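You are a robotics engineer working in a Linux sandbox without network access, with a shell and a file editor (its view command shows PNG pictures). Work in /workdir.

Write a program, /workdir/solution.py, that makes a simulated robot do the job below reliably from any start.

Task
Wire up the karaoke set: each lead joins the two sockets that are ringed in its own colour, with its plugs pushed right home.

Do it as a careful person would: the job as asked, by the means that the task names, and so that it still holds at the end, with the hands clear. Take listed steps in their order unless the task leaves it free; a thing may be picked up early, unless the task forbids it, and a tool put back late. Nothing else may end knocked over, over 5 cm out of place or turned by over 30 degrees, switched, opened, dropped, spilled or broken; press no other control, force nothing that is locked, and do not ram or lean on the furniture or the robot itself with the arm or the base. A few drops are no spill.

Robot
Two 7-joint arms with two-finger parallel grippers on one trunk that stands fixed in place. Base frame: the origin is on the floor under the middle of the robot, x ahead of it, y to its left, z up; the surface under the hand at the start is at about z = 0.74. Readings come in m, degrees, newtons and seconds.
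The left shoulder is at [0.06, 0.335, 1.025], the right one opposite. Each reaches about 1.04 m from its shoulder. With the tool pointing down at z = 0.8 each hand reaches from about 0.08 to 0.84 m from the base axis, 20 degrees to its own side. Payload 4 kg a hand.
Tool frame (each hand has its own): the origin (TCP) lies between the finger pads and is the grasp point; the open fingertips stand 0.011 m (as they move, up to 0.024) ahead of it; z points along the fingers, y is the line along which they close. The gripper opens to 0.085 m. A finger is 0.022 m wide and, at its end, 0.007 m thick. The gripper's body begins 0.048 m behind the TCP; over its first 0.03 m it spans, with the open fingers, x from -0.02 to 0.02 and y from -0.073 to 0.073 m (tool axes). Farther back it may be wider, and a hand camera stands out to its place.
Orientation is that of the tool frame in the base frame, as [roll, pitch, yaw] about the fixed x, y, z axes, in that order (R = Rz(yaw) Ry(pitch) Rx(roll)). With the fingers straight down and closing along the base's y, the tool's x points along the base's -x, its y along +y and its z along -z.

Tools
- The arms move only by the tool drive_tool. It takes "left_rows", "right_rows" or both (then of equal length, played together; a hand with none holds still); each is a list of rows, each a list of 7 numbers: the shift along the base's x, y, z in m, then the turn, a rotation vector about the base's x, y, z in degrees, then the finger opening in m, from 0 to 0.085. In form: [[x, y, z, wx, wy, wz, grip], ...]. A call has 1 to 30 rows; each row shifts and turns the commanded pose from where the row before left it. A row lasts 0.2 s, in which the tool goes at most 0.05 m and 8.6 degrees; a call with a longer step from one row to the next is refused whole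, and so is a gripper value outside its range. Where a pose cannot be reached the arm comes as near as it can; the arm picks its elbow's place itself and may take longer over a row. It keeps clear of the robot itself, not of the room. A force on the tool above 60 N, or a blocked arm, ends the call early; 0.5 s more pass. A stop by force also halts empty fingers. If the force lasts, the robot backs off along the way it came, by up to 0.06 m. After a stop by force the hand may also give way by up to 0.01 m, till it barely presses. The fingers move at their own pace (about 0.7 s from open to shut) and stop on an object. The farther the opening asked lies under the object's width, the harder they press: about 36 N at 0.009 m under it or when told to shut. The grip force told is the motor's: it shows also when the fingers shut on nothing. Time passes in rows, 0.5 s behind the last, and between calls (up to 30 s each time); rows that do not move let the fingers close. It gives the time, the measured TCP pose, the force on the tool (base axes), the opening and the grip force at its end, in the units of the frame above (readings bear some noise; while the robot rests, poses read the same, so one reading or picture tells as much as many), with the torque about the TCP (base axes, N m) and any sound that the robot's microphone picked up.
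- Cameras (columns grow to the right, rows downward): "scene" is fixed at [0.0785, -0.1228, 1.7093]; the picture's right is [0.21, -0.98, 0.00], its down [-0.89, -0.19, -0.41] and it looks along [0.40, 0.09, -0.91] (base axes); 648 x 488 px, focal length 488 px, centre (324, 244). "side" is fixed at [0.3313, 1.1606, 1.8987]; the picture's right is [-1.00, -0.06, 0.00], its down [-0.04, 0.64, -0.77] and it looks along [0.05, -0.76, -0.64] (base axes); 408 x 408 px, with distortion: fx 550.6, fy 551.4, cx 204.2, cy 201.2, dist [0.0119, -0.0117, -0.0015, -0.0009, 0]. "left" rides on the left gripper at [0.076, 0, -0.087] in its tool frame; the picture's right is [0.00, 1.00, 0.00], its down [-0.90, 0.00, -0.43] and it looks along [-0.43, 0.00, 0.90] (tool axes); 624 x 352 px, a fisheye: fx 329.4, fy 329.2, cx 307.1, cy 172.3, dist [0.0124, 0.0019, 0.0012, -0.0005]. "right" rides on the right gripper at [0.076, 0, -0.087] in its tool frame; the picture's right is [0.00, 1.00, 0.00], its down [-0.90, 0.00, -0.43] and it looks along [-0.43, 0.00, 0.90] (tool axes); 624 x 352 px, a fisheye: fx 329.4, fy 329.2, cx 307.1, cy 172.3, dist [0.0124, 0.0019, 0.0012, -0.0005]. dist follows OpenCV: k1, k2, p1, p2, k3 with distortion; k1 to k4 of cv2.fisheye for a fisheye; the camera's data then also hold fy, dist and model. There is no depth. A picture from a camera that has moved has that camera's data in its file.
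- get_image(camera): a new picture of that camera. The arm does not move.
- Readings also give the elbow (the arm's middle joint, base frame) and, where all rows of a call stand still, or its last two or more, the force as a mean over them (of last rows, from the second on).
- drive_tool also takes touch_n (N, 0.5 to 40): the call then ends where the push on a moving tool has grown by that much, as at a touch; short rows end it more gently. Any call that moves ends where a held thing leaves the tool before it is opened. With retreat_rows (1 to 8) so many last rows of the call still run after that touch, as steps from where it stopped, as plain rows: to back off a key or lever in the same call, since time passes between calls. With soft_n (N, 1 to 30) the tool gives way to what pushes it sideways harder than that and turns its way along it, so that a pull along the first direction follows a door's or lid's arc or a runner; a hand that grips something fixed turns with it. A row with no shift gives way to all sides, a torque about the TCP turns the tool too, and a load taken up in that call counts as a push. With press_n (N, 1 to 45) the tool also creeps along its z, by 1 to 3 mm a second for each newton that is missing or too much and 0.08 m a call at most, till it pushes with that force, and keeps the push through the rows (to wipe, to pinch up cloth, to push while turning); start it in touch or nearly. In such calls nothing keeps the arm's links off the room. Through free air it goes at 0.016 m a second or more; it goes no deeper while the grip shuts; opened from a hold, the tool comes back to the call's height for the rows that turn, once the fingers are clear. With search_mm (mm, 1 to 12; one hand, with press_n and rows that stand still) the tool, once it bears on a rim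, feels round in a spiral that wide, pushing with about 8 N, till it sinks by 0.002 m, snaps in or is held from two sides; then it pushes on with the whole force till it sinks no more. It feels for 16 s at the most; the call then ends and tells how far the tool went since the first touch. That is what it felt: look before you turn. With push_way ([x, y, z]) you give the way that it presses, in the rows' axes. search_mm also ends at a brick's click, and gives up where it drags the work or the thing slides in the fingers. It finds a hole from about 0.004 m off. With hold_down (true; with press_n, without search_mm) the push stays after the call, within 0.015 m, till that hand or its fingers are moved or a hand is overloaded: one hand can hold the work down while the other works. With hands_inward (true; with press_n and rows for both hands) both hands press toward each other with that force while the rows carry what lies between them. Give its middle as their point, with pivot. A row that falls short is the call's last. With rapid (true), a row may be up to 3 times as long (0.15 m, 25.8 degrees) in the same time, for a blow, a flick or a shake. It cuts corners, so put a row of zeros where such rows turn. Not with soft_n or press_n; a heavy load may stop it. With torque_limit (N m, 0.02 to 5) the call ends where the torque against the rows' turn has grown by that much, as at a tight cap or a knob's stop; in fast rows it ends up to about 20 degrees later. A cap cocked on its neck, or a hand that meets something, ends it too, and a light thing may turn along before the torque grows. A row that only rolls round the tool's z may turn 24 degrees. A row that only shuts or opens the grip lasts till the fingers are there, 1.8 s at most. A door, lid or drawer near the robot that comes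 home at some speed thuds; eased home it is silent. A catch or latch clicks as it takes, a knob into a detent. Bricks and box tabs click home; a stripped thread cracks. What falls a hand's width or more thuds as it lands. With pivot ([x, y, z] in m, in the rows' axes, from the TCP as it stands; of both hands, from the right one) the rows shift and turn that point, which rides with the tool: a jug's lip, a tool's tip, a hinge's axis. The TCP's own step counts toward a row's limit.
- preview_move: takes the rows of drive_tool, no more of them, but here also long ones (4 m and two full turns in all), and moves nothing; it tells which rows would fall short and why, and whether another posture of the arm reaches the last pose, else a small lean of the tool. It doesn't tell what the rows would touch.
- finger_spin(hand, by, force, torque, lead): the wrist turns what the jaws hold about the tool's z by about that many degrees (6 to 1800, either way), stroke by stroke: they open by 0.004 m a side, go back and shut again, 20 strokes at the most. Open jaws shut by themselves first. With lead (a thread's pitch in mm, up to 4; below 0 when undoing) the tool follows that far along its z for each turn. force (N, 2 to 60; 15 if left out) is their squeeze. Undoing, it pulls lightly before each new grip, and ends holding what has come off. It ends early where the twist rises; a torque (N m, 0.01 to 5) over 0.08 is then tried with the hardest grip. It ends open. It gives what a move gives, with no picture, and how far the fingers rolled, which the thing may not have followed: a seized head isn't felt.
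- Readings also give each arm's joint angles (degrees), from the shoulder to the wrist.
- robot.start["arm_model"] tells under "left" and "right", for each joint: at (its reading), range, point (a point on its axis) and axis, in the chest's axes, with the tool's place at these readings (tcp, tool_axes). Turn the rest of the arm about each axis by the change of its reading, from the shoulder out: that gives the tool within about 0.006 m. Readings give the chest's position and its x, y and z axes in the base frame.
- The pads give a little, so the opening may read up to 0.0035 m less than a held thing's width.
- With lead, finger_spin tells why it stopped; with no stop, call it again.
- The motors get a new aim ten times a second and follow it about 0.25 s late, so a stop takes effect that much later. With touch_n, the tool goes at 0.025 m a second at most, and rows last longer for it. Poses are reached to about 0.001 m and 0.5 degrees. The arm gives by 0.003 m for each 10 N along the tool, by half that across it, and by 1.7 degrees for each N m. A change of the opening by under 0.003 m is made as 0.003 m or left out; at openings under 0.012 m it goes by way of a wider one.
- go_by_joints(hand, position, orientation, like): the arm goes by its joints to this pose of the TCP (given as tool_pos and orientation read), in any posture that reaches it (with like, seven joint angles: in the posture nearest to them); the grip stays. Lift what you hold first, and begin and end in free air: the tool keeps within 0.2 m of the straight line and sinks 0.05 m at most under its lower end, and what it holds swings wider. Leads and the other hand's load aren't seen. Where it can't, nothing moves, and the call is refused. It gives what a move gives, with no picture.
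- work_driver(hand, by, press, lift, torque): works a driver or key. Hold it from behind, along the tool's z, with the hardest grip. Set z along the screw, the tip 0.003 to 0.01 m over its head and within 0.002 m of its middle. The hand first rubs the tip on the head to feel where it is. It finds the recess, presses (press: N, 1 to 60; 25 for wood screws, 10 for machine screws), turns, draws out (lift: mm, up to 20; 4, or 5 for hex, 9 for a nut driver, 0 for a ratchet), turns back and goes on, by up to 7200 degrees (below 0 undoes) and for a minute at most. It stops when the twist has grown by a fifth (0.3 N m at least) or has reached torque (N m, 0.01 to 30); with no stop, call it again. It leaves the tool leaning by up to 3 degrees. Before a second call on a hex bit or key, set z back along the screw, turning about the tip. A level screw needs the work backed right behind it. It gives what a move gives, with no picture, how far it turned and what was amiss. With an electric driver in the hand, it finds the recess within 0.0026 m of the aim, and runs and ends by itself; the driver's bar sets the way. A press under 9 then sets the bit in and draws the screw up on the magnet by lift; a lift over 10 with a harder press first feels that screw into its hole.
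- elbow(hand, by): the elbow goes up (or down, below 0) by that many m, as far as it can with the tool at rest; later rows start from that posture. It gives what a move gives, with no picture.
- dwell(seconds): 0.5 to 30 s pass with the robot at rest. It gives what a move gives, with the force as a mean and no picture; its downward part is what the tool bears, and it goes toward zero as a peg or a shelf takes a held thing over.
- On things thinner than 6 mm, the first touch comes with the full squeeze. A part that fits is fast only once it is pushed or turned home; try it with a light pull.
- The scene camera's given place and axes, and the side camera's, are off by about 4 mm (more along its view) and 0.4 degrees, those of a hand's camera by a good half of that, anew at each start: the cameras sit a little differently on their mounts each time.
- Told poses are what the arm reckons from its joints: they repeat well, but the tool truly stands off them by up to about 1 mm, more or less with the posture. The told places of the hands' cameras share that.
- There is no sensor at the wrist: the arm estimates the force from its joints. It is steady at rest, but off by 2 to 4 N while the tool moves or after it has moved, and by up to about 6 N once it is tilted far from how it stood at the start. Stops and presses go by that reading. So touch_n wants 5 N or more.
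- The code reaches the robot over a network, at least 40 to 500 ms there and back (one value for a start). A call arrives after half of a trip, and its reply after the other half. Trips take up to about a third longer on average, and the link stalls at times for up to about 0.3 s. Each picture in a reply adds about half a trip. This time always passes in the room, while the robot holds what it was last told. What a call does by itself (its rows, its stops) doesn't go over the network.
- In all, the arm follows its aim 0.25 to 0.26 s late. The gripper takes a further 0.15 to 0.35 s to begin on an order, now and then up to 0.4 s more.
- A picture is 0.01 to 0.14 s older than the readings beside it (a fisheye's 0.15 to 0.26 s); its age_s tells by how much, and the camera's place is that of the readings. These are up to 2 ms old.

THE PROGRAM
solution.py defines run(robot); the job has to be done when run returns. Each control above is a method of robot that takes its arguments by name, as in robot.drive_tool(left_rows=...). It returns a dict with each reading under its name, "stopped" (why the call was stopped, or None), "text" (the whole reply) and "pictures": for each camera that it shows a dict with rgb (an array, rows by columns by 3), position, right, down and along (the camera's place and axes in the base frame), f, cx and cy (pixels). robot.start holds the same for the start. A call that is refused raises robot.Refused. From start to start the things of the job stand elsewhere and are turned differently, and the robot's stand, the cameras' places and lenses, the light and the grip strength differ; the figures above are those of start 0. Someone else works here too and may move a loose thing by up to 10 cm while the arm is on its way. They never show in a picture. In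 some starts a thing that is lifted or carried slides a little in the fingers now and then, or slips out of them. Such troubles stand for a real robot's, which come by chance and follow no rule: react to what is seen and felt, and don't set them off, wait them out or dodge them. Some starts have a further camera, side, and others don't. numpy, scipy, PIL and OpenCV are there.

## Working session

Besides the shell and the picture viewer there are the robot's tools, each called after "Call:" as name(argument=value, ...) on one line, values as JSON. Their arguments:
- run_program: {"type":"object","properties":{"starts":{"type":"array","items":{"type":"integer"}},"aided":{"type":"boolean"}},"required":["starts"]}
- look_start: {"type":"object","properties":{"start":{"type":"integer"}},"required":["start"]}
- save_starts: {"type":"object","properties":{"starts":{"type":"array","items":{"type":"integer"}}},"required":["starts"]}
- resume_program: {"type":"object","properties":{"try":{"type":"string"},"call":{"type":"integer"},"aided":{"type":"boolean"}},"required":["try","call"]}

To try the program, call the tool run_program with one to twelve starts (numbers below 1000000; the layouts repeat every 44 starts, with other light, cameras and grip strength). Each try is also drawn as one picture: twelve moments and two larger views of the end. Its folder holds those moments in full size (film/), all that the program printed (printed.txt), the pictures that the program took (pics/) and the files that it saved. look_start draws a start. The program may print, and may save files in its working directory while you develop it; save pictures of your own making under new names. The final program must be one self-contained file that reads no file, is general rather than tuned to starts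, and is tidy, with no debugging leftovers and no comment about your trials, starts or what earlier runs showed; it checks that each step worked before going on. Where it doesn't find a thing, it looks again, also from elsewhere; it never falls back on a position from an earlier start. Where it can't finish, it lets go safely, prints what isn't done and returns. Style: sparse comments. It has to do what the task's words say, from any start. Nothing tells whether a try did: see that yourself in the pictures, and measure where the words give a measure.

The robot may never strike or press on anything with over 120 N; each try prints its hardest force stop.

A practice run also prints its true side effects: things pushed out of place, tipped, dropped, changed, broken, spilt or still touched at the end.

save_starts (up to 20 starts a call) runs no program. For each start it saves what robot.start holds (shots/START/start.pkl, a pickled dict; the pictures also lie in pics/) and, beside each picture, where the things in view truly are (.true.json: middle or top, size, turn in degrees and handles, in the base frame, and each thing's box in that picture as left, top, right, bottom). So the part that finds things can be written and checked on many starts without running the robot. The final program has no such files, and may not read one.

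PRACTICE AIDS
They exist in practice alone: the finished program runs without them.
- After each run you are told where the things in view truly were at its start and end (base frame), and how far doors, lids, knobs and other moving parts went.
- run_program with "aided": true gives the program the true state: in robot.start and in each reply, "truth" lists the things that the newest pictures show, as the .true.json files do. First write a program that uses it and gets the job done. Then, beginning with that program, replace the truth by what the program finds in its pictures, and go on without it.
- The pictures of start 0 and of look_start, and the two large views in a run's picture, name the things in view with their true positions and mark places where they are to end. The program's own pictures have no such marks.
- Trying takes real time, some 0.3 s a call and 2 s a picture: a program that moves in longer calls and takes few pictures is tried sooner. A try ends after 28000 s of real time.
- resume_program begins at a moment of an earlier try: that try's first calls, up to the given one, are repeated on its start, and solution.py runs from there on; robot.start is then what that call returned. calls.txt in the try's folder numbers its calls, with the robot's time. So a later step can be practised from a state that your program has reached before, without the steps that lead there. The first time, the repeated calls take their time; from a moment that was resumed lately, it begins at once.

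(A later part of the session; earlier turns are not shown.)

```bash
cd /workdir && cat src/f_job.py
```

```text
# ---------------------------------------------------------------- the job

class Job(Body):
    def __init__(self, robot):
        super().__init__(robot)
        self.middle, self.edge = 0.0, 0.15
        self.plans = []
        self.tries = dict.fromkeys(COLOURS, 0)
        self.tried = []

    @property
    def sockets(self):
        return [socket for device in self.devices for socket in device.sockets]

    def perch(self, hand, nudge):
        """Takes the hand up to where it is out of the way and its camera looks over the table."""
        y = self.middle + 0.17 if hand == "left" else max(self.middle - 0.25, self.wall + 0.15)
        ways = [([view_pose(np.array([self.face - back, y, TABLE]) + nudge, heading, elevation, height)],
                 abs(heading) / 4 + abs(elevation - 90) / 6 + abs(0.51 - height) / 0.02)
                for heading in (0, -25 if hand == "left" else 25) for elevation, back in ((90, 0.25), (102, 0.24)) for height in (0.51, 0.44)]
        if min(np.linalg.norm(way[0][0] - self.pose(hand)[0]) for way, _ in ways) > 0.004 or self.opening[hand] != WIDE:
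            self.travel(hand, ways)

    def park(self, nudge=(0.0, 0.0, 0.0)):
        first, second = sorted(HANDS, key=lambda hand: self.pose(hand)[0][2])
        try:
            self.perch(first, nudge)
        except Setback:
            self.line(first, shifted(self.pose(first), 0.05 * UP - 0.02 * ahead(0)))
        self.perch(second, nudge)
        self.perch(first, nudge)

    # ------------------------------------------------------------ finding

    def find_row(self):
        """Finds the eight sockets and sorts them into the units of the row."""
        for hand in HANDS:
            self.take_bearings(View(self.robot.start["pictures"][hand]))
        rings = []
        for nudge in ((0.0, 0.0, 0.0), (0.06, 0.08, 0.0), (-0.04, -0.06, 0.0)):
            for hand in HANDS:
                y = max(self.wall + 0.55, -0.1) if hand == "left" else self.wall + 0.23
                target = np.array([self.face - 0.05, y, SOCKET_Z]) + nudge
                self.travel(hand, [([view_pose(target, heading, elevation, 0.38)], abs(heading) / 8 + abs(elevation - 66) / 6)
                                   for heading in (-20, 0, 20) for elevation in (60, 66, 74, 82)])
                view = self.look(hand)
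                rings += [(score * (1.0 - abs(place[1] - view.eye[1])), colour, place, view) for score, colour, place in self.take_bearings(view)]
            if self.sort_rings(rings):
                return
        raise Setback("the sockets were not all found")

    def take_bearings(self, view):
        """Notes where the row stands and where the table ends, and returns the rings in view."""
        rings = view.rings((0.4, -0.65), (0.85, 0.45))
        clear = [place[0] for score, _, place in rings if score > 0.6]
        if len(clear) > 2:
            self.face = float(np.percentile(clear, 70))
        if view.eye[1] < 0:
            self.wall = Plan(view, (self.face - 0.28, -0.8), (self.face - 0.07, view.eye[1] + 0.1), TABLE, 0.002).edge(1, 0.3) or self.wall
        return rings

    def sort_rings(self, rings):
        best = []
        for ring in sorted(rings, key=lambda r: -r[0]):
            if all(np.linalg.norm(ring[2] - r[2]) > 0.035 for r in best) and sum(r[1] == ring[1] for r in best) < 2:
                best.append(ring)
        if len(best) < 8:
            return False
        best.sort(key=lambda r: -r[2][1])
        devices = karaoke_set()
        for device in devices:
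            own = [best.pop(0) for _ in device.offsets]
            device.sockets = [Socket(device, ring[1], offset) for ring, offset in zip(own, device.offsets)]
            device.locate(own[0][3], [(socket, ring[2]) for socket, ring in zip(device.sockets, own)])
            if any(np.linalg.norm(socket.place - ring[2]) > 0.01 for socket, ring in zip(device.sockets, own)):
                return False
        self.devices = devices
        self.face, self.middle = max(d.place[0] for d in devices[1:3]), devices[1].place[1]
        for device in devices:
            device.backed = abs(device.heading) < 1.0 and self.face - device.place[0] < 0.003
        return True

    def sight(self, view, device, doubt):
        """Locates a unit anew if the view shows its free sockets."""
        rings = []
        for socket in device.sockets:
            found = [] if socket.filled else view.rings(socket.place - doubt, socket.place + doubt)
            found = [place for score, colour, place in found if colour == socket.colour and score > 0.55
                     and all(np.linalg.norm(place - s.place) > 0.015 for s in self.sockets if s.device is not device)]
            rings += [(socket, place) for place in found[:1]]
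        if rings:
            device.locate(view, rings)
        return len(rings)

    def look_for(self, hand, device):
        for doubt, stray in ((0.07, 0.0), (0.13, 6.0), (0.13, 12.0)):
            self.travel(hand, [([view_pose(device.place, heading, elevation, distance + stray / 150)],
                                abs(heading) / 10 + ((elevation - 55) / 8) ** 2 + distance / 0.05 + self.random.uniform(0, stray))
                               for heading in (-20, 0, 20) for elevation in (55, 63, 71) for distance in (0.22, 0.28, 0.36)])
            if self.sight(self.look(hand), device, doubt):
                return
        raise Setback(f"the {device.name} is not to be found")

    def survey(self, nudge):
        """The loose plugs, as both hands see them from above."""
        plugs, self.plans = [], []
        self.park(nudge)
        for hand in HANDS:
            view = self.look(hand)
            if hand == "left":
                self.edge = Plan(view, (0.1, view.eye[1] - 0.25), (self.face - 0.07, view.eye[1] + 0.1), TABLE, 0.002).edge(0, 0.65) or self.edge
            plan = Plan(view, (self.edge - 0.03, max(self.wall, view.eye[1] - 0.42)), (self.face + 0.02, view.eye[1] + 0.42), TABLE + 0.007)
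            self.plans.append(plan)
            for plug in self.loose(plan):
                plug.plan = plan
                plug.failures = sum(p.colour == plug.colour and np.linalg.norm(p.middle - plug.middle) < 0.012 for p in self.tried)
                plug.rank = plug.score - 0.3 * abs(plug.middle[1] - view.eye[1]) - 0.06 * plug.failures
                plugs.append(plug)
        plugs.sort(key=lambda p: -p.rank)
        plugs = [p for k, p in enumerate(plugs) if p.score > 0.47 and all(np.linalg.norm(p.middle - q.middle) > 0.014 for q in plugs[:k])]
        return [p for colour in COLOURS for p in [q for q in plugs if q.colour == colour][:len(self.free(colour))]]

    def loose(self, plan):
        seated = [(s.colour, plan.view.onto(s.place - BODY / 2 * ahead(s.device.heading), plan.z)) for s in self.sockets if s.filled]
        return [p for p in plan.plugs() if p.middle[0] > self.edge - 0.005 and not any(d.hides(p.middle) for d in self.devices)
                and all(colour != p.colour or np.linalg.norm(p.middle - place) > 0.018 for colour, place in seated)]

    def free(self, colour):
        return [s for s in self.sockets if s.colour == colour and not s.filled]

    @property
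    def order(self):
        """The leads as their sockets lie from right to left."""
        return sorted(COLOURS, key=lambda colour: sum(s.place[1] for s in self.sockets if s.colour == colour))

    @property
    def finished(self):
        return [colour for colour in COLOURS if not self.free(colour)]

    def arched(self, colours, x, y, margin):
        """Which places lie under the arches that these leads make once they are plugged in."""
        under = np.zeros(np.shape(x), bool)
        for colour in colours:
            left, right = (s.place[1] for s in self.sockets if s.colour == colour)
            under |= ((self.face - x) / (0.24 + margin)) ** 4 + ((2 * y - left - right) / (left - right + 2 * margin)) ** 2 < 1
        return under

    def buried(self, colour, poses, colours, margin):
        """How much of a plug at each pose lies under the arches of those leads."""
        return self.arched(colours, *spread(poses, strip(-0.04, BODY / 2 + PIN[colour], 0, 0, 0.006)), margin).mean(1)

    # ------------------------------------------------------------ backing the units

    def back_up(self, device):
        """Slides a unit square against the rail behind the row, which then takes the push of the plugs."""
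        hand = "left" if device.place[1] > self.middle - 0.05 else "right"
        pushed = False
        for _ in range(5):
            self.look_for(hand, device)
            if abs(device.heading) < 1.5 and (pushed or self.face - device.place[0] < 0.002):
                break
            ways = [(device.push_path(self.face + DEPTH, tilt), 2 * k) for k, tilt in enumerate(device.push_tilts)]
            if not any(len(self.room(hand).starts(poses, self.room(hand, device))[0]) for poses, _ in ways):
                self.park()
                hand = HANDS[1 - HANDS.index(hand)]
            poses = ways[self.travel(hand, ways, without=device)][0]
            self.line(hand, poses[1])
            self.line(hand, *poses[2:-1], step=0.006, touch_n=32)
            self.line(hand, shifted(self.pose(hand), (poses[-1][0][0] - self.pose(hand)[0][0] + 0.03) * ahead(0)), step=0.005, touch_n=22)
            place, axes, opening = self.pose(hand)
            device.place[:2], device.heading = place[:2] + 0.02 * ahead(0)[:2], 0.0
            self.line(hand, (place - 0.03 * ahead(0), axes, opening), (place - 0.04 * ahead(0) + 0.05 * UP, axes, opening))
            pushed = True
        device.backed = True
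        if abs(device.heading) < 2.0:
            device.heading = 0.0

    # ------------------------------------------------------------ picking

    def way_down(self, pose):
        """The look from above, the way to the grasp, and the lift."""
        look = shifted(pose, 0.06 * UP - 0.03 * pose[1][:, 2], WIDE)
        across = pose[1][:, 1]
        look = shifted(look, min(0.0, self.face - 0.11 - look[0][0]) * (ahead(0) + 0.5 * abs(across[0]) * np.cross(UP, across)))
        return [look, shifted(pose, 0.04 * UP), pose, shifted(pose, 0.07 * UP, SHUT)]

    def choose(self, plug):
        """The easiest hand, tilt, socket and roll for the plug, if there are any."""
        sockets = sorted(self.free(plug.colour), key=lambda s: s.place @ ahead(plug.heading))
        least, best = np.inf, None
        for hand in HANDS:
            room = self.room(hand)
            for tilt in TILTS:
                down = self.way_down(grasp_pose(plug, tilt))
                grasp, hold = room.effort(down), Hold(plug, down[2])
                for k, socket in enumerate(sockets):
                    for roll in ROLLS:
                        extra = abs(tilt - 45) / 15 + 6 * k + abs(roll) / 10 + 4 * (hand == "left" and socket is self.sockets[-1])
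                        if grasp + extra < least:
                            way = hold.way_in(socket, roll)
                            apart = max(grasp, room.effort(way)) + extra
                            cost = min(apart + 5, room.effort(down + way) + extra) if apart < least else np.inf
                            if cost < least:
                                least, best = cost, (hand, tilt, socket, roll)
        return best

    def find_again(self, hand, plug):
        plan = Plan(self.look(hand), plug.middle - 0.13, plug.middle + 0.13, TABLE + RADIUS[plug.colour], 0.0007)
        near = [p for p in self.loose(plan) if p.colour == plug.colour and p.score > 0.45]
        found = min(near, key=lambda p: np.linalg.norm(p.middle - plug.middle), default=None)
        if found is None or np.linalg.norm(found.middle - plug.middle) > 0.025 or abs(wrap(found.heading - plug.heading)) > 20:
            raise Setback(f"the {plug.colour} plug is not where it was")
        found.plan = plan
        return found

    def crossed(self, plug):
        """Whether a plugged-in lead runs across the plug or close by it."""
        return plug.plan.share(self.finished, plug.pose, both(strip(-0.045, BODY / 2 + PIN[plug.colour], 0.006, 0.016))) > 0.02

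    def clear(self, plug, daring):
        """Whether the fingers can take the plug alone; when daring, they may nudge loose things aside."""
        return not self.crossed(plug) and plug.plan.clutter(plug.colour, plug.pose, RADIUS[plug.colour]) < (0.3 if daring else 0.03)

    def pinch(self, hand, pose):
        """Comes down on the table and shuts the fingers."""
        self.grip(hand, pose[2])
        if self.line(hand, shifted(pose, 0.04 * UP), shifted(pose, 0.014 * UP)):
            raise Setback("the hand was stopped on its way down")
        self.line(hand, pose, step=0.005, touch_n=9)
        if self.pose(hand)[0][2] > pose[0][2] + 0.0025:
            raise Setback("the fingers came down on something")
        self.grip(hand, SHUT)

    def pick(self, plug, daring, hand, tilt, socket, roll):
        down = self.way_down(grasp_pose(plug, tilt))
        self.travel(hand, [(down + Hold(plug, down[2]).way_in(socket, roll), 0), (down, 8)])
        plug = self.find_again(hand, plug)
        if not self.clear(plug, daring):
            raise Setback(f"a cable lies too near the {plug.colour} plug")
        self.pinch(hand, grasp_pose(plug, tilt))
        if abs(self.width(hand) - 2 * RADIUS[plug.colour]) > 0.002:
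            raise Setback(f"the fingers did not get the {plug.colour} plug alone")
        self.held[hand] = Hold(plug, self.pose(hand))
        self.skew[hand] = self.look(hand).finger_offset()
        self.glide(hand, shifted(self.pose(hand), 0.07 * UP))

    def mate(self, colour):
        """Where the lead's other end is plugged in, if it is."""
        return next((s.place for s in self.sockets if s.colour == colour and s.filled), None)

    def spots(self, hold, away):
        """Poses at which the held plug might be laid, best first, with their costs."""
        plug, colour = hold.plug, hold.colour
        spots = grid(np.arange(self.face - 0.1, self.edge + 0.06, -0.015), np.arange(self.wall + 0.12, self.middle + 0.28, 0.015), span(80, 40))
        rests = spots * [1, 1, 0.5] + [0, 0, plug.heading]
        move = spots[:, :2] - plug.middle[:2]
        far = np.linalg.norm(move, axis=1)
        zone = both(strip(-0.04, 0.025, 0.0, 0.025, 0.004))
        shown = np.max([plan.read("shown", rests, zone).mean(1) for plan in self.plans], 0)
        crowd = np.max([sum(np.maximum(plan.read(c, rests, zone) - 0.15, 0).mean(1) / (1 + (c == colour)) for c in COLOURS) for plan in self.plans], 0)
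        cost = 80 * crowd + 5 * (1 - shown) + 15 * far + 80 * np.maximum(away - far, 0) + ((self.face - 0.16 - spots[:, 0]) / 0.05) ** 2
        cost += np.abs(spots[:, 2]) / 20 + np.maximum(np.abs(wrap(rests[:, 2])) - 100, 0) / 6 + self.random.uniform(0, 0.5, len(spots))
        cost += 8 * np.abs(spots[:, 1] - np.mean([s.place[1] for s in self.free(colour)]))
        cost += 200 * hold.reach * (far - move @ unit((hold.grasp[0] + 0.024 * hold.grasp[1][:, 2] - plug.middle)[:2]))
< truncated 24 characters >f.order[:self.order.index(colour)] + self.finished)
        cost += 30 * np.sqrt(self.buried(colour, rests, before, 0.03 + hold.reach / 5))
        way = hold.grasp[0][:2] + np.linspace(0, 1, 8)[:, None, None] * move
        cost += 20 * self.arched(self.finished, way[..., 0], way[..., 1], 0.015).mean(0)
        if self.mate(colour) is not None:
            cost += 100 * np.maximum(np.linalg.norm(spots[:, :2] - self.mate(colour)[:2], axis=1) - 0.28, 0)
        order = np.argsort(cost)
        return zip(spots[order] + [0, 0, plug.heading], rests[order], cost[order] - cost.min())

    def set_down(self, hand, away=0.0):
        """Draws what the hand holds to a free spot where the plug can be taken well, and lets go."""
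        hold, here = self.held[hand], self.pose(hand)
        room, ways = self.room(hand), []

        def way(spot):
            down = hold.laid(spot)
            line = np.linspace(here[0], down[0], 8)
            low = here[0][2] < CABLES + 0.02 and not self.arched(self.finished, line[:, 0], line[:, 1], 0.015).any()
            return [shifted(down, (0.025 if low else 0.07) * UP), down, shifted(down, 0.07 * UP, AJAR)]

        for spot, rest, cost in islice(self.spots(hold, away), 200):
            poses = way(spot)
            straight = room.follow(self.joints(hand)[None], [here] + poses)[0] < 12
            if (straight or len(ways) < 2 and room.effort(poses) < 10) and self.choose(Plug(hold.colour, np.r_[rest[:2], hold.plug.middle[2]], rest[2], 1.0)):
                ways.append((poses, 0 if straight else cost / 4))
                if straight:
                    ways = ways[-1:]
                    break
        ways = ways or [(way(hold.plug.pose), 0)]
        rise = ways[0][0][0][0][2] - here[0][2]
        if rise > 0.01:
            self.glide(hand, shifted(here, rise * UP))
        _, down, up = ways[self.travel(hand, ways, leash=self.mate(hold.colour))][0]
        self.glide(hand, shifted(down, 0.012 * UP))
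        self.line(hand, shifted(down, 0.001 * UP), step=0.005, touch_n=9)
        self.grip(hand, AJAR)
        self.line(hand, up)

    # ------------------------------------------------------------ moving a lead

    def take_lead(self, plug, pieces):
        """Lifts the plug's lead a little by the easiest of its pieces (pose, radius, length of cable to the plug, cost)."""
        colour, options = plug.colour, []
        for k, (piece, radius, _, extra) in enumerate(pieces):
            extra += 60 * plug.plan.clutter(colour, piece, radius) + sum(8 * self.arched(self.finished, *piece[:2], margin) for margin in (0, 0.015, 0.03))
            extra += 60 * plug.plan.share(self.finished, piece, grid(span(0.03, 0.002), span(0.03, 0.002)))
            extra += self.random.uniform(0, 1 + 4 * plug.failures)
            options += [(extra + abs(wrap(2 * skew)) / 60 + abs(tilt - 20) / 30, k, tilt, skew)
                        for skew in (0, -25, 25, -45, 45, 180, 155, -155, 135, -135) for tilt in (5, 20, 30, 40)]
        rooms = {hand: self.room(hand) for hand in HANDS}
        least, best = np.inf, None
        for extra, k, tilt, skew in sorted(options):
            down = self.way_down(pinch_pose(*pieces[k][:2], tilt, skew))
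            for hand in HANDS if extra < least else ():
                cost = extra + rooms[hand].effort(down) / 2 + (hand == "left") * (colour in self.order[:2])
                if cost < least:
                    least, best = cost, (hand, k, tilt, skew, down)
        if best is None:
            raise Setback(f"the {colour} lead cannot be reached")
        hand, k, tilt, skew, down = best
        piece, radius, reach, _ = pieces[k]
        self.travel(hand, [(down, 0)])
        if radius > CABLE_RADIUS:
            plug = self.find_again(hand, plug)
            piece = plug.pose
        else:
            piece, fit = Plan(self.look(hand), piece - 0.1, piece + 0.1, TABLE + 0.003, 0.0007).on_cable(colour, piece, 0.012)
            if fit < 0.15:
                raise Setback(f"the {colour} cable is not where it was")
        self.pinch(hand, pinch_pose(piece, radius, tilt, skew))
        if not self.holds(hand):
            raise Setback(f"the fingers missed the {colour} lead")
        self.held[hand] = Hold(plug, self.pose(hand), reach)
        self.glide(hand, shifted(self.pose(hand), 0.025 * UP))
        return hand

    def move_aside(self, plug):
        """Brings a plug that cannot be taken where it lies, or is in another lead's way, to a better place."""
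        self.tried.append(plug)
        trace = plug.plan.trace(plug.colour, plug.pose - 0.032 * ahead(plug.heading), 0.18)
        pieces = [(plug.pose, RADIUS[plug.colour], 0.0, 25 * self.crossed(plug) + 40 * max(0.65 - plug.score, 0))]
        pieces += [(piece, CABLE_RADIUS, 0.03 + 0.01 * k, 4 + 0.4 * k) for k, piece in enumerate(trace[::2]) if piece[0] > self.edge + 0.012]
        self.set_down(self.take_lead(plug, pieces), away=0.05)

    def haul_in(self, socket):
        """Follows the cable from the socket as far as it shows, and draws its hidden end out."""
        start = socket.place - 0.05 * ahead(socket.device.heading)
        traces = [(plan, plan.trace(socket.colour, np.r_[plan.view.onto(start, plan.z)[:2], socket.device.heading], 0.42)) for plan in self.plans]
        plan, trace = max(traces, key=lambda t: len(t[1]))
        trace = trace[np.cumprod(trace[:, 0] > self.edge + 0.02) > 0] + [0, 0, 180]
        if len(trace) < 24:
            raise Setback(f"the {socket.colour} cable cannot be followed")
        end = Plug(socket.colour, np.r_[trace[-1, :2], plan.z] + 0.03 * ahead(trace[-1, 2]), trace[-1, 2], 1.0)
        end.plan = plan
        pieces = [(piece, CABLE_RADIUS, 0.03 + 0.01 * k, 0.4 * k) for k, piece in enumerate(trace[:20:-2][:12])]
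        self.set_down(self.take_lead(end, pieces), away=0.1)

    # ------------------------------------------------------------ plugging

    def push(self, hand, home, way, enough):
        """Pushes toward the home pose, undoing the arm's sag, till the plug snaps in or enough(way left, force)."""
        zero, aim = self.force(hand), self.pose(hand)
        for _ in range(30):
            place, axes, opening = self.pose(hand)
            felt = self.force(hand) - zero
            left, push = (home[0] - place) @ way, -felt @ way
            if self.snapped or enough(left, push):
                break
            aside = felt + push * way
            shift = home[0] - place - left * way + 0.0003 * (aside - np.clip(aside, -4, 4))
            shift += way * (0.003 if push > 2 or left < 0.016 else 0.005)
            spin = turn_between(axes, home[1])
            aim = aim[0] + shift, turn(spin, 1.0) @ aim[1], opening
            if self.drive(hand, [(shift, spin, opening), (0 * shift, 0 * spin, opening)])["stopped"]:
                return
        place, axes, opening = self.pose(hand)
        shift, spin = 0.9 * (place - aim[0]), 0.9 * turn_between(aim[1], axes)
        self.drive(hand, [(shift / 3, spin / 3, opening)] * 3)

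    def push_from_behind(self, hand, socket, gap, low):
        """Takes the half-seated plug by its relief, so that the fingertips bear on the back of its body."""
        way, ways = ahead(socket.device.heading), []
        for tilt in TILTS:
            for roll in ROLLS:
                axes = hand_axes(socket.device.heading, tilt, roll)
                home = socket.place - BODY * way - axes @ [0.011, 0, 0.024] - (low + max(45 - tilt, 0) / 12000) * UP, axes, SHUT
                start = shifted(home, -(gap + 0.005) * way - 0.003 * UP, 0.024)
                ways.append(([shifted(start, 0.05 * UP), start, home], abs(tilt - 45) / 5 + abs(roll) / 10))
        _, start, home = ways[self.travel(hand, ways)][0]
        self.glide(hand, start, step=0.01)
        self.glide(hand, start)
        self.grip(hand, SHUT)
        if self.holds(hand):
            self.push(hand, home, way, lambda left, push: left < -0.006 or push > 48)

    def check_seat(self, hand, socket):
        """Lets go, backs away and measures how far the plug stands out from home; None if it is not in the socket."""
        way = ahead(socket.device.heading)
        self.grip(hand, AJAR)
        self.line(hand, shifted(self.pose(hand), 0.03 * UP - 0.005 * way), shifted(self.pose(hand), 0.06 * UP - 0.03 * way), step=0.015)
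        self.grip(hand, WIDE)
        plan = Plan(self.look(hand), socket.place - [0.16, 0.1, 0], socket.place + [0.02, 0.1, 0], SOCKET_Z, 0.0007)
        return plan.shoulder(socket.colour, socket.place, socket.device.heading)

    def plug_in(self, hand, socket):
        hold, way = self.held[hand], ahead(socket.device.heading)
        roll = ROLLS[self.travel(hand, [(hold.way_in(socket, r), abs(r) / 10) for r in ROLLS], leash=self.mate(socket.colour))]
        self.glide(hand, hold.way_in(socket, roll)[1], step=0.015)
        found = [place for _, colour, place in self.look(hand).rings(socket.place - 0.02, socket.place + 0.02) if colour == socket.colour]
        if not found:
            socket.device.backed = False
            raise Setback(f"{socket} is not where it was")
        socket.device.place += found[0] - socket.place
        home = hold.way_in(socket, roll)[2]
        self.glide(hand, shifted(home, -(PIN[socket.colour] + 0.008) * way), step=0.006)
        self.snapped, entry = False, np.inf if socket.missed else 0.75 * PIN[socket.colour]
        # The pin has to enter lightly, and the fingers must not slide along the plug onto the panel.
        self.push(hand, home, way, lambda left, push: left < 0 or push > (14 if left > entry else min(32, 18 + 2500 * left)))
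        socket.missed = not self.snapped and (home[0] - self.pose(hand)[0]) @ way > entry
        if socket.missed:
            self.glide(hand, shifted(self.pose(hand), -0.025 * way))
            raise Setback(f"the pin met the panel beside {socket}")
        self.press_home(hand, socket)

    def press_home(self, hand, socket):
        """Checks the plug in the socket, and pushes it again as long as it has not snapped in."""
        gap = self.check_seat(hand, socket)
        socket.filled = False
        try:
            for low in (0.0, 0.0015, -0.001, 0.0025):
                if not self.snapped and gap is not None:
                    self.push_from_behind(hand, socket, gap, low)
                    gap = self.check_seat(hand, socket)
        finally:
            socket.home, socket.filled = self.snapped, self.snapped or gap is not None
        if not socket.filled:
            socket.device.backed = False
            raise Setback(f"the plug missed {socket}")

    def inspect(self):
        """Looks along the row for sockets that have come empty again."""
        for hand, devices in zip(HANDS, (self.devices[:2], self.devices[2:])):
            self.park()
            sockets = [socket for device in devices for socket in device.sockets]
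            middle = np.mean([socket.place for socket in sockets], 0)
            self.travel(hand, [([view_pose(middle, heading, elevation, 0.33)], abs(heading) / 10 + (elevation - 63) / 6)
                               for heading in (-20, 0, 20) for elevation in (63, 71, 79)])
            view = self.look(hand)
            for socket in sockets:
                if any(score > 0.72 and colour == socket.colour for score, colour, _ in view.rings(socket.place - 0.04, socket.place + 0.04)):
                    socket.filled = socket.home = socket.device.backed = False

    # ------------------------------------------------------------ all of it

    def let_go(self):
        for hand in HANDS:
            if self.holds(hand) and self.held[hand] and self.pose(hand)[0][2] > TABLE + 0.04:
                try:
                    self.line(hand, shifted(self.pose(hand), max(0, TABLE + 0.1 - self.pose(hand)[0][2]) * UP))
                    self.set_down(hand)
                except Setback as setback:
                    print(setback)
            place, axes, _ = self.pose(hand)
            if self.opening[hand] == SHUT:
                self.grip(hand, AJAR)
            if place[2] < TABLE + 0.1:
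                self.line(hand, shifted(self.pose(hand), 0.06 * UP - 0.02 * axes[:, 2]))

    def next_step(self):
        if not self.devices:
            self.find_row()
        for device in sorted(self.devices, key=lambda d: (d.tries, d.place[0])):
            if not device.backed and device.tries < 4:
                device.tries += 1
                self.park()
                self.back_up(device)
                device.tries = 0
        colour = min((c for c in self.order if self.free(c)), key=lambda c: self.tries[c] // 12)
        self.tries[colour] += 1
        plugs = self.survey(self.random.uniform(-0.04, 0.04, 3) * [1, 1, 0] * (self.tries[colour] > 3))
        own = sorted((p for p in plugs if p.colour == colour), key=lambda p: -p.middle[0])
        for plug in plugs if self.tries[colour] < 6 else ():
            if plug.colour != colour and plug.failures < 2 and self.buried(plug.colour, plug.pose, [colour], 0.01)[0]:
                return self.move_aside(plug)
        if not own:
            if self.mate(colour) is None or self.tries[colour] % 3:
                raise Setback(f"no loose {colour} plug is in sight")
            return self.haul_in(next(s for s in self.sockets if s.colour == colour and s.filled))
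        if own[-1].middle[0] < self.edge + 0.07:
            own.reverse()
        daring = self.tries[colour] % 2 == 0
        for plug in sorted(own, key=lambda p: not self.clear(p, False)):
            choice = plug.failures % 3 < 2 and self.clear(plug, daring) and self.choose(plug)
            if choice:
                self.tried.append(plug)
                self.pick(plug, daring, *choice)
                self.plug_in(choice[0], choice[2])
                self.tries[colour] = 0
                return
        self.move_aside(min(own, key=lambda p: 0.02 * p.failures + abs(p.middle[0] - self.face + 0.17)))

    def work(self):
        idle, most = 0, 0
        while idle < 20 and not (self.devices and all(s.filled for s in self.sockets)):
            try:
                self.next_step()
                if all(s.filled for s in self.sockets):
                    self.inspect()
            except Setback as setback:
                print(setback)
                self.let_go()
            done = sum(s.filled for s in self.sockets)
            idle, most = 0 if done > most else idle + 1, max(done, most)
        try:
            self.park()
        except Setback as setback:
            print(setback)
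        if not self.devices:
            print("Not done: nothing is plugged in.")
        for socket in self.sockets:
            if not socket.home:
                print(f"Not done: {socket} " + ("has its plug only part way in." if socket.filled else "is still empty."))


def run(robot):
    Job(robot).work()
```

```bash
cd /workdir && cat src/c_see.py && cat dbg.py && cat h1.py && cat t11.py && cat off.py && cat lg.sh && cat ed.py
```

```text
# ---------------------------------------------------------------- seeing

# Red and blue against green, in log colours, for each of COLOURS.
RING_TINTS = np.array([[0.08, -0.9], [-0.06, -0.02], [0.8, -0.14], [-0.47, 0.5]])


def lookup(image, columns, rows, outside):
    shape = columns.shape
    pad = -columns.size % 1024
    u, v = (np.pad(c.ravel(), (0, pad)).reshape(-1, 1024).astype(np.float32) for c in (columns, rows))
    out = cv2.remap(image, u, v, cv2.INTER_LINEAR, borderValue=(outside,) * 4)
    return out.reshape((-1,) + image.shape[2:])[:columns.size].reshape(shape + image.shape[2:])


def peaks(score, size, least, most):
    spots = np.argwhere((score == ndimage.maximum_filter(score, size)) & (score > least))
    return sorted(map(tuple, spots), key=lambda s: -score[s])[:most]


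class View:
    """A picture of a hand's fisheye camera, in log colours."""

    def __init__(self, picture, open_hand=True):
        self.eye = np.array(picture["position"], float)
        self.axes = np.array([picture[k] for k in ("right", "down", "along")], float)
        self.lens = picture
        self.image = np.log(cv2.GaussianBlur(picture["rgb"].astype(np.float32), (0, 0), 0.6) + 8)
        if open_hand:
            rows, columns = np.indices(self.image.shape[:2])
            u, v = np.abs(columns - picture["cx"]) / picture["f"], (rows - picture["cy"]) / picture["f"]
            self.image[(u > 0.28) & (v > np.clip(u - 0.335, 0.115, 0.3))] = 0.0

    def at(self, points):
        """The colour at each point; very dark where the picture does not show it."""
        x, y, z = np.moveaxis(((points - self.eye) @ self.axes.T).astype(np.float32), -1, 0)
        r = np.hypot(x, y) + 1e-9
        angle = np.arctan2(r, z)
        scale = angle * np.polyval(np.r_[self.lens["dist"][::-1], 1.0], angle ** 2) / r
        return lookup(self.image, self.lens["cx"] + self.lens["f"] * scale * x,
                      self.lens["cy"] + self.lens["fy"] * scale * y, 0.0)

    def finger_offset(self):
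        """How far the camera sits to the right of the plane midway between the nearly shut fingers."""
        edges = np.abs(cv2.Sobel(self.image.mean(-1), cv2.CV_32F, 1, 0))
        middles = self.lens["cx"] + span(18, 0.25)
        c, v, u = np.meshgrid(middles, self.lens["cy"] + np.arange(15, 90), np.arange(5, 45), indexing="ij")
        left, right = (np.sqrt(lookup(edges, c + side * u, v, 0.0)) for side in (-1, 1))
        score = (left * right).sum((1, 2)) / np.sqrt((left ** 2).sum((1, 2)) * (right ** 2).sum((1, 2)))
        return float(self.lens["cx"] - middles[score.argmax()]) * 0.118 / self.lens["f"]

    def onto(self, point, z):
        """Where the point seems to lie on the level z."""
        return self.eye + (point - self.eye) * (z - self.eye[2]) / (point[2] - self.eye[2])

    def ring_fit(self, places, heading, n):
        """How much like a socket's ring each place is, and the ring's colour."""
        angles = (np.arange(n) + 0.5) * 2 * np.pi / n
        circle = np.outer(np.cos(angles), beside(heading)) + np.outer(np.sin(angles), UP)
        seen = self.at(places[:, None] + np.r_[0.0075 * circle, 0.0145 * circle, np.zeros((1, 3))])
        panel = np.median(seen[:, n:2 * n], 1)
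        tint = seen[:, :n].mean(1) - panel
        level = np.einsum("nkc,nc->nk", seen - panel[:, None], unit(tint + 1e-6))
        ring, rim = level[:, :n], level[:, n:2 * n]
        score = ring.mean(1) - ring.std(1) - rim.mean(1) - 0.5 * rim.std(1) + 0.5 * (ring.mean(1) - level[:, -1])
        likely = (np.abs(panel[:, 0] - panel[:, 2]) < 0.5) & (seen.min((1, 2)) > 1.5) & (tint.max(1) > 0.3)
        return np.where(likely, score / (np.linalg.norm(tint, axis=1) + 0.4), 0.0), panel + tint

    def rings(self, low, high):
        """Rings at socket height between two corners: (score, colour, place), best first."""
        xs, ys = np.arange(low[0], high[0], 0.0015), np.arange(low[1], high[1], 0.003)
        places = grid(xs, ys, [SOCKET_Z])
        inside = (self.at(places)[:, 0] > 1.5) & (places[:, 0] > self.eye[0] + 0.01)
        score = np.zeros(len(places))
        if inside.any():
            score[inside] = np.max([self.ring_fit(places[inside], h, 8)[0] for h in (-25, 0, 25)], 0)
        found = []
        for i, j in peaks(score.reshape(len(xs), len(ys)), (15, 9), 0.3, 24):
            near = np.array([xs[i], ys[j], SOCKET_Z]) + grid(span(0.004, 0.0004), span(0.004, 0.0004), [0])
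            fit, tints = max((self.ring_fit(near, h, 16) for h in (-25, 0, 25)), key=lambda f: f[0].max())
            weight = np.maximum(fit - 0.8 * fit.max(), 0)
            r, g, b = tints[fit.argmax()]
            off = np.linalg.norm(RING_TINTS - [r - g, max(b - g, -1.0)], axis=1)
            if fit.max() > 0.45 and off.min() < 0.5 and max(r, g, b) > 4.2:
                found.append((float(fit.max()), COLOURS[off.argmin()], weight @ near / weight.sum()))
        return sorted(found, key=lambda f: -f[0])

    def panel_heading(self, socket, left, right):
        """The heading at which the top edge and the lettering of a low panel come out level."""
        points = grid(np.linspace(right + 0.005, left - 0.005, 48), np.arange(0.011, 0.046, 0.0007))
        best = 0.0
        for half, step in ((45.0, 1.0), (1.6, 0.2)):
            tries = best + span(half, step)
            seen = self.at(np.array([socket + points @ [beside(h), UP] for h in tries]))
            rise = np.diff(seen.mean(-1).reshape(len(tries), 48, -1), axis=2)
            score = (np.clip(rise, -0.15, 0.15).mean(1) ** 2).sum(1)
            best = tries[score.argmax()]
        weight = np.maximum(score - 0.95 * score.max(), 0)
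        return float(weight @ tries / weight.sum())


def strip(back, front, near, far, step=0.0015):
    """Points to the left of a plug's axis, measured from the middle of its body."""
    return grid(np.linspace(back, front, int((front - back) / step) + 2), np.linspace(near, far, int((far - near) / step) + 2))


def both(points):
    return np.r_[points, points * [1, -1]]


class Plug:
    """A plug seen from above: the middle of its body and the way its pin points."""

    def __init__(self, colour, middle, heading, score):
        self.colour, self.middle, self.heading, self.score = colour, middle, wrap(heading), score
        self.front = middle + BODY / 2 * ahead(heading)
        self.pose = np.r_[middle[:2], self.heading]
        self.plan, self.failures = None, 0

    def covers(self, point):
        along, across = (point - self.middle) @ ahead(self.heading), (point - self.middle) @ beside(self.heading)
        return -0.03 < along < BODY / 2 + PIN[self.colour] and abs(across) < 0.008


class Plan:
    """One level of a view, seen from above: how strongly each lead's colour stands out from the table."""

    def __init__(self, view, low, high, z, step=0.001):
        self.view, self.low, self.z, self.step = view, np.array(low[:2]), z, step
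        xs, ys = np.arange(low[0], high[0], step), np.arange(low[1], high[1], step)
        seen = view.at(grid(xs, ys, [z])).reshape(len(xs), len(ys), 3)
        shown = cv2.erode((seen[..., 0] > 2.0).astype(np.float32), np.ones((3, 3)))
        warmth, green = (seen[..., 0] + seen[..., 1]) / 2 - seen[..., 2], seen[..., 1] - seen[..., 0]
        wood = (warmth > 0.15) & (np.abs(green) < 0.3) & (seen[..., 1] > 3.5)
        table = np.median(seen[wood], 0) if wood.any() else np.full(3, 4.4)
        for blur, slack in ((0.03, 1.8), (0.015, 1.2)):
            d = seen - table
            wood = ((np.abs(d[..., 1] + 0.1 * slack) < 0.35 * slack) & (np.abs(d[..., 0] - d[..., 1]) < 0.15 * slack)
                    & (np.abs(d[..., 2] - d[..., 1]) < 0.15 * slack)).astype(np.float32)
            size = (int(blur / step) * 2 + 1,) * 2
            share, total = (cv2.blur(cv2.blur(m, size), size) for m in (wood, d * wood[..., None]))
            table = table + total / (share[..., None] + 0.02)
        r, g, b = np.moveaxis(np.exp(seen - table).astype(np.float32), -1, 0)
        warm = (r + g) / 2
        maps = (np.minimum(np.minimum(r, g) - b, 1.5 * r - 0.6) / 0.75, np.minimum(b - warm + 0.4 * np.maximum(g - 1.1, 0), 2 * r - 1.2),
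                (r - g) / 0.7, (b - 2 * r) / 2.0)
        self.maps = {colour: np.clip(m, 0, 1.5) * shown for colour, m in zip(COLOURS, maps)}
        halo = cv2.dilate(self.maps["blue"], np.ones((int(0.006 / step) | 1,) * 2))
        self.maps.update(wood=wood, shown=shown, white=np.maximum(self.maps["white"] - 2 * np.maximum(halo - 0.05, 0), 0))

    def read(self, name, poses, points):
        """The map at the points of each pose (x, y, heading)."""
        x, y = spread(poses, points)
        return lookup(self.maps[name], (y - self.low[1]) / self.step, (x - self.low[0]) / self.step, 0.0)

    def plug_fit(self, colour, poses, level):
        def mean(points):
            return np.clip(self.read(colour, poses, points) / level * 1.6 - 0.2, 0, 1).mean(1)

        r, end, pin = RADIUS[colour], BODY / 2, PIN[colour]
        side, flank = strip(-end + 0.001, end - 0.001, 0.003, r - 0.001), strip(-end, end, r + 0.0015, r + 0.004)
        left, right = mean(side), mean(side * [1, -1])
        body = 0.35 * np.minimum(left, right) + 0.2 * (left + right) + 0.25 * mean(both(strip(-end, end, 0.0005, 0.002)))
        around = 0.7 * mean(both(flank)) + 0.25 * mean(both(strip(end + 0.001, end + 0.005, 0.0035, r)))
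        around += 0.15 * mean(both(strip(-end - 0.01, -end - 0.002, 0.005, r + 0.001)))
        cable = mean(both(strip(-end - 0.02, -end - 0.002, 0.0005, 0.0012)))
        beyond = mean(both(strip(end + (pin + 0.002 if colour == "white" else 0.003), end + 0.022, 0.0005, 0.0015)))
        return body * (0.7 + 0.3 * cable) - around - 0.25 * beyond

    def refine(self, colour, pose, level):
        for steps in (grid(span(0.005, 0.001), span(0.002, 0.001), span(10, 2.5)),
                      grid(span(0.0016, 0.0004), span(0.0009, 0.0003), span(4, 1.0))):
            poses = pose + np.c_[steps[:, :2] @ [ahead(pose[2])[:2], beside(pose[2])[:2]], steps[:, 2]]
            fit = self.plug_fit(colour, poses, level)
            weight = np.maximum(fit - fit.max() + 0.02, 0)
            pose = weight @ poses / weight.sum()
        body, behind, beyond = (self.read(colour, pose, both(strip(back, front, 0.0005, 0.007))).mean() + 1e-6
                                for back, front in ((-0.012, 0.012), (-0.04, -0.028), (0.026, 0.036)))
        cable_like = 0.7 * np.clip(behind / body - 0.5, 0, 0.7) + 0.2 * min(beyond / body, 1) + 0.3 * max(0.6 - body, 0)
        return Plug(colour, np.r_[pose[:2], self.z], pose[2], float(fit.max() - cable_like))

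    def clutter(self, colour, pose, radius):
        """How much of other cables lies on a piece of a lead or where the fingers come down beside it."""
        zone = both(strip(-0.014, 0.012, 0.0, radius + 0.012))
        own = self.read(colour, pose, zone)[0]
        other = np.max([self.read(c, pose, zone)[0] for c in COLOURS if c != colour], 0)
        return float(np.where(np.abs(zone[:, 1]) > radius + 0.004, np.maximum(own, other) > 0.4, other > 0.4 + 2 * own).mean())

    def share(self, colours, pose, zone):
        return sum(float((self.read(colour, pose, zone) > 0.4).mean()) for colour in colours)

    def shoulder(self, colour, place, heading):
        """How far a plug that sticks in the socket at the place stands out from home; None if none shows."""
        steps = grid(np.arange(-0.006, PIN[colour] + 0.004, 0.0005), span(0.004, 0.0005))
        poses = np.c_[(place - np.outer(BODY + steps[:, 0], ahead(heading)) + np.outer(steps[:, 1], beside(heading)))[:, :2], 0 * steps[:, 0] + heading]
        r = RADIUS[colour]
        level = max(0.45, float(np.percentile(self.read(colour, poses, strip(0.006, 0.012, 0, 0)), 80)))
        body, behind, flank = (np.clip(self.read(colour, poses, both(points)) / level, 0, 1).mean(1) for points in (
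            strip(0.0005, 0.01, 0.003, r - 0.0005), strip(-0.008, -0.0005, 0.005, r), strip(0.0005, 0.01, r + 0.001, r + 0.003)))
        fit = body - 0.7 * behind - 0.5 * flank
        weight = np.maximum(fit - fit.max() + 0.03, 0)
        return float(weight @ steps[:, 0] / weight.sum()) if fit.max() > 0.3 else None

    def cable_fit(self, colour, poses):
        """How much like a cable that runs back from each pose the map is."""
        on, off = (np.minimum(self.read(colour, poses, points), 0.7).mean(1)
                   for points in (both(strip(-0.015, -0.001, 0.0003, 0.001)), both(strip(-0.015, -0.001, 0.005, 0.006))))
        return on - 0.5 * off

    def on_cable(self, colour, pose, doubt):
        """The piece of cable nearest to the pose, and how clear it is."""
        steps = grid(span(doubt, 0.0005), span(24, 3))
        poses = pose + np.c_[np.outer(steps[:, 0], beside(pose[2])[:2]), steps[:, 1]]
        fit = (self.cable_fit(colour, poses) + self.cable_fit(colour, poses + [0, 0, 180])) / 2
        k = (fit - 0.05 * np.abs(steps[:, 0]) / doubt).argmax()
        return poses[k], fit[k]

    def trace(self, colour, pose, length):
        """Poses every 5 mm along the cable that runs back from the pose."""
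        poses, bends = [self.on_cable(colour, pose, 0.005)[0]], span(36, 3)
        while len(poses) * 0.005 < length:
            tries = poses[-1] + np.outer(bends, [0, 0, 1])
            fit = self.cable_fit(colour, tries) - 0.002 * np.abs(bends)
            if fit.max() < 0.08:
                break
            poses.append(tries[fit.argmax()] - 0.005 * ahead(tries[fit.argmax(), 2]))
        return np.array(poses)

    def edge(self, axis, share):
        """Where the wood begins along x or y, if the view shows that."""
        shown, wood = self.maps["shown"].sum(1 - axis), (self.maps["wood"] * self.maps["shown"]).sum(1 - axis)
        k = int(np.cumsum(wood - share * shown).argmin())
        return self.low[axis] + k * self.step if shown[:k].sum() * self.step ** 2 > 0.001 else None

    def plugs(self):
        """The plugs that show in full, best first."""
        found = sorted((p for colour in COLOURS for p in self.candidates(colour)), key=lambda p: -p.score)
        return [p for k, p in enumerate(found) if not any(q.covers(p.middle) for q in found[:k])]

    def candidates(self, colour):
        blob = cv2.morphologyEx(cv2.GaussianBlur(self.maps[colour], (0, 0), 0.001 / self.step), cv2.MORPH_OPEN,
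                                cv2.getStructuringElement(cv2.MORPH_ELLIPSE, (int(0.007 / self.step) | 1,) * 2))
        blob = cv2.GaussianBlur(blob, (0, 0), 0.005 / self.step)
        found = []
        for spot in peaks(blob, int(0.02 / self.step), 0.12, 16):
            pose = np.r_[self.low + self.step * np.array(spot), 0.0]
            level = max(0.45, float(np.percentile(self.read(colour, pose, both(strip(-0.005, 0.005, 0, 0.005))), 65)))
            steps = grid(span(0.008, 0.004), span(175, 7))
            poses = pose + np.c_[steps[:, :1] * np.c_[np.cos(np.radians(steps[:, 1])), np.sin(np.radians(steps[:, 1]))], steps[:, 1]]
            fit = self.plug_fit(colour, poses, level)
            if fit.max() > 0.25:
                pose = poses[fit.argmax()]
                plug = max((self.refine(colour, pose + [0, 0, flip], level) for flip in (0, 180)), key=lambda p: p.score)
                shown = self.read("shown", plug.pose, both(strip(-0.024, 0.018, 0, 0.008, 0.003))).min()
                if plug.score > 0.4 and shown > 0.5:
                    found.append(plug)
        return found


# ======== debug wrapper ========
import pickle as _pk, time as _tm, traceback as _tb, builtins as _bi
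np.set_printoptions(precision=4, suppress=True, linewidth=200)
_LOG = []; _ST = []; _F = open('log.txt', 'w'); _TRUTH = {}
def _w(*a): _bi.print(*a, file=_F, flush=True)
_short = []
def print(*a):
    _w('!!', *a); _short.append(' '.join(map(str, a))[:90])
_call = Body.call
def _c(self, tool, **k):
    r = _call(self, tool, **k); self.n = getattr(self, 'n', 0) + 1
    h = k.get('hand') or k.get('camera') or ('left' if 'left_rows' in k else 'right')
    tag = '>'.join(_ST)
    if tool == 'get_image':
        pic = dict(r['pictures'][h]); pic['rgb'] = cv2.imencode('.png', pic['rgb'])[1]
        _LOG.append((self.n, tag, h, pic, {a: b for a, b in self.read.items() if a not in ('pictures', 'arm_model', 'truth')}, r.get('truth')))
        _w(self.n, tag, 'PIC', len(_LOG) - 1, h)
    elif h in HANDS:
        L = self.read
        ex = [l for l in r['text'].split('\n') if l.split(':')[0] not in self.robot.start and 'allow a turn' not in l and 'so far' not in l and 'mean force' not in l]
        _w(self.n, tag, h[0], tool[:2], 't', L['clock'], L[h + '_tool_pos'], L[h + '_orientation'], 'F', L[h + '_ft_force'], 'g', L[h + '_grip_width'], L[h + '_grip_force'],
           ([round(x) for x in L[h + '_joint angles']], round(float(np.abs(self.joints(h) - k['like']).max()), 1)) if tool[:2] == 'go' else '', r['stopped'] or '', ex or '')
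    return r
Body.call = _c
def _d(v):
    if isinstance(v, Plug): return f'<{v.colour} {v.front[:2].round(4).tolist()} h{v.heading:.0f} s{v.score:.2f}>'
    if isinstance(v, Device): return f'<{v.name} {v.place[:2].round(4).tolist()} h{v.heading:.1f}>'
    if isinstance(v, Socket): return f'<{v.colour}@{v.device.name} {v.place[:2].round(4).tolist()}>'
    if isinstance(v, (list, tuple)): return '[' + ' '.join(_d(x) for x in v) + ']' if len(v) < 12 else '..'
    if isinstance(v, float): return f'{v:.4f}'
    return str(v) if isinstance(v, (str, int, bool, type(None))) else '_'
def _wrap(name):
    f = getattr(Job, name)
    def g(self, *a, **k):
        _ST.append(name); t = _tm.process_time(); name == 'choose' or _w('+', name, _d(a))
        try:
            r = f(self, *a, **k)
            if not (name == 'choose' and 'set_down' in _ST): _w('-', name, _d(self.snapped if name.startswith('push') else r), _d([x for x in a if isinstance(x, (Device, Socket))]), f'cpu {_tm.process_time() - t:.1f}',
               (_d(self.devices), 'wall', round(self.wall, 3), 'edge', round(self.edge, 3)) if name == 'find_row' else '', self.skew if name == 'pick' else '')
            if name == 'push_from_behind': _short.append(f'behind {self.snapped}')
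            return r
        finally: _ST.pop()
    setattr(Job, name, g)
for _n in 'find_row sight survey back_up choose look_at pick push push_from_behind plug_in let_go move_aside haul_in take_lead find_again set_down check_seat inspect'.split():
    if hasattr(Job, _n): _wrap(_n)
_run = run
def run(robot):
    try: _run(robot)
    except Exception: _w(_tb.format_exc()); _short.append('CRASH ' + _tb.format_exc()[-300:])
    _pk.dump(_LOG, open('log.pkl', 'wb'))
    _bi.print(' | '.join(_short)[:700], f'cpu {_tm.process_time():.0f}')

def _run(robot):
    j = Job(robot)
    j.devices = karaoke_set(); j.face = 0.611; j.wall = -0.49; j.middle = 0
    for d, y, cs in zip(j.devices, (0.1986, 0.0, -0.195, -0.373), (['yellow'], ['yellow', 'white', 'red'], ['white', 'red', 'blue'], ['blue'])):
        d.place = np.array([0.6116, y, SOCKET_Z]); d.sockets = [Socket(d, c, o) for c, o in zip(cs, d.offsets)]
    for s in j.sockets[2:]: s.filled = True
    _ST.append('plug_in'); _w('+ plug_in [left <yellow@screen [0.6116, 0.1686]>]')
    j.push_from_behind('left', j.sockets[0], 0.001, 0.0)
    j.press_home('left', j.sockets[0])
    _w('- plug_in')
from off import *
import pv
L=pv.load('026_start32')
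j,P=job(3)
st=pickle.load(open('shots/3/start.pkl','rb'))
D=j.devices
for d,(x,y,h) in zip(D,[(0.6141,0.1908,0),(0.6129,0,0),(0.6121,-0.1931,0),(0.6043,-0.334,-36.4)]): d.place=np.array([x,y,SOCKET_Z]); d.heading=h
j.face=0.6129; j.wall=-0.482; j.middle=0
rd=L[3][4]
for k,v in rd.items():
    if 'joint' in k or 'tool_pos' in k or 'orient' in k: j.read[k]=v
dev=D[3]
room,on=j.room('right'),j.room('right',dev)
for tilt in dev.push_tilts+(45,):
    poses=dev.push_path(j.face+DEPTH,tilt)
    print(tilt,[ (p[0].round(3).tolist()) for p in (poses[0],poses[1],poses[-2],poses[-1])])
    for k in (0,1,2,len(poses)//2,-2,-1):
        q=room.arm.postures(poses[k]); r=room if k==0 else on
        g=r.gaps(q,poses[k][2]); c=r.cost(q,poses[k][2])
        print('   ',k,len(q),'links',g[0].max().round(3),'hand',g[1].max().round(3),'tips',g[2].max().round(3),'cost',c.min().round(1))
import pickle,glob,json,numpy as np,data
from core import *
np.set_printoptions(precision=3, suppress=True, linewidth=200)
class R:
    class Refused(Exception): pass
def truth(s):
    T=[]
    for f in glob.glob(f'shots/{s}/pics/*.true.json'):
        d=json.load(open(f)); d=d['things'] if isinstance(d,dict) and 'things' in d else d
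        for t in d:
            if not any(u['name']==t['name'] and np.linalg.norm(np.subtract(u['centre'],t['centre']))<0.004 for u in T):T.append(t)
    return T
def job(s):
    r=R(); r.start=pickle.load(open(f'shots/{s}/start.pkl','rb')); j=Job(r); T=truth(s)
    D=karaoke_set(); N=dict(zip(data.SOCK,D))
    pl=[t for t in T if t['name']=='disc player'][0]
    sp=[t for t in T if t['name']=='powered speaker'][0]
    face=min((0.56,.61,.66,.71),key=lambda f:abs(f-max(pl['centre'][0],sp['centre'][0])+.075-0.01))
    yp=min((0,-.05,-.1),key=lambda y:abs(y-pl['centre'][1]))
    for n,d in N.items():
        t=[t for t in T if t['name']==n][0]
        d.place=np.array([face,t['centre'][1],SOCKET_Z]); d.heading=0.0
        d.sockets=[Socket(d,c,o) for c,o in data.SOCK[n]]
    j.devices=D; j.face=face; j.middle=yp; j.wall=yp-.487; j.edge=face-.304
    P=[Plug(c,f-ahead(h)*BODY/2,h,1) for c,f,h in data.plugs(T)]
    return j,P
#!/bin/bash
grep -E '^(!!|- (survey|choose|push_f|find_row|back_up|take_lead|haul_in|check_seat)|\+ move_aside|Traceback|  File|\w*Error)|thud|above 60|blocked' runs/$1/log.txt | sed -E 's/ cpu [0-9.]+//; s/ \[\]//; s/(0\.[0-9]{3})[0-9]/\1/g; s/0\././g; s/<(yellow|white|red|blue) \[/<\1[/g; s/yellow/y/g; s/white/w/g; s/blue/b/g' | cut -c1-${2:-170}
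def sub(f,a,b):
    f='src/'+f+'.py'; s=open(f).read(); assert s.count(a)==1,(f,a,s.count(a)); open(f,'w').write(s.replace(a,b))
def cut(f,a,b,new):
    f='src/'+f+'.py'; s=open(f).read(); assert s.count(a)==1,(f,a,s.count(a)); i=s.index(a); k=s.index(b,i+1) if b else len(s); open(f,'w').write(s[:i]+new+s[k:])
```

```bash
cd /workdir && ls runs | tail -40; ls shots; sed -n '/def spots/,/def set_down/p' src/f_job.py | sed -n 14,17p
```

```text
021_start12
021_start13
021_start4
021_start5
021_start6
021_start8
021_start9
022_start6
023_start0
023_start10
023_start14
023_start16
023_start20
023_start22
023_start25
023_start28
023_start29
023_start7
024_start100012
024_start59
024_start61
024_start62
024_start63
024_start65
024_start67
024_start68
024_start70
024_start71
025_start30
025_start31
025_start32
025_start33
025_start34
025_start35
025_start36
025_start37
025_start38
025_start39
026_start32
026_start36
0
1
10
11
12
13
14
15
16
17
18
19
2
20
21
22
23
24
25
26
27
28
29
3
4
5
6
7
8
9
        cost += 200 * hold.reach * (far - move @ unit((hold.grasp[0] + 0.024 * hold.grasp[1][:, 2] - plug.middle)[:2]))
        before = set(self.order[:self.order.index(colour)] + self.finished)
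        cost += 30 * np.sqrt(self.buried(colour, rests, before, 0.03 + hold.reach / 5))
        way = hold.grasp[0][:2] + np.linspace(0, 1, 8)[:, None, None] * move
```

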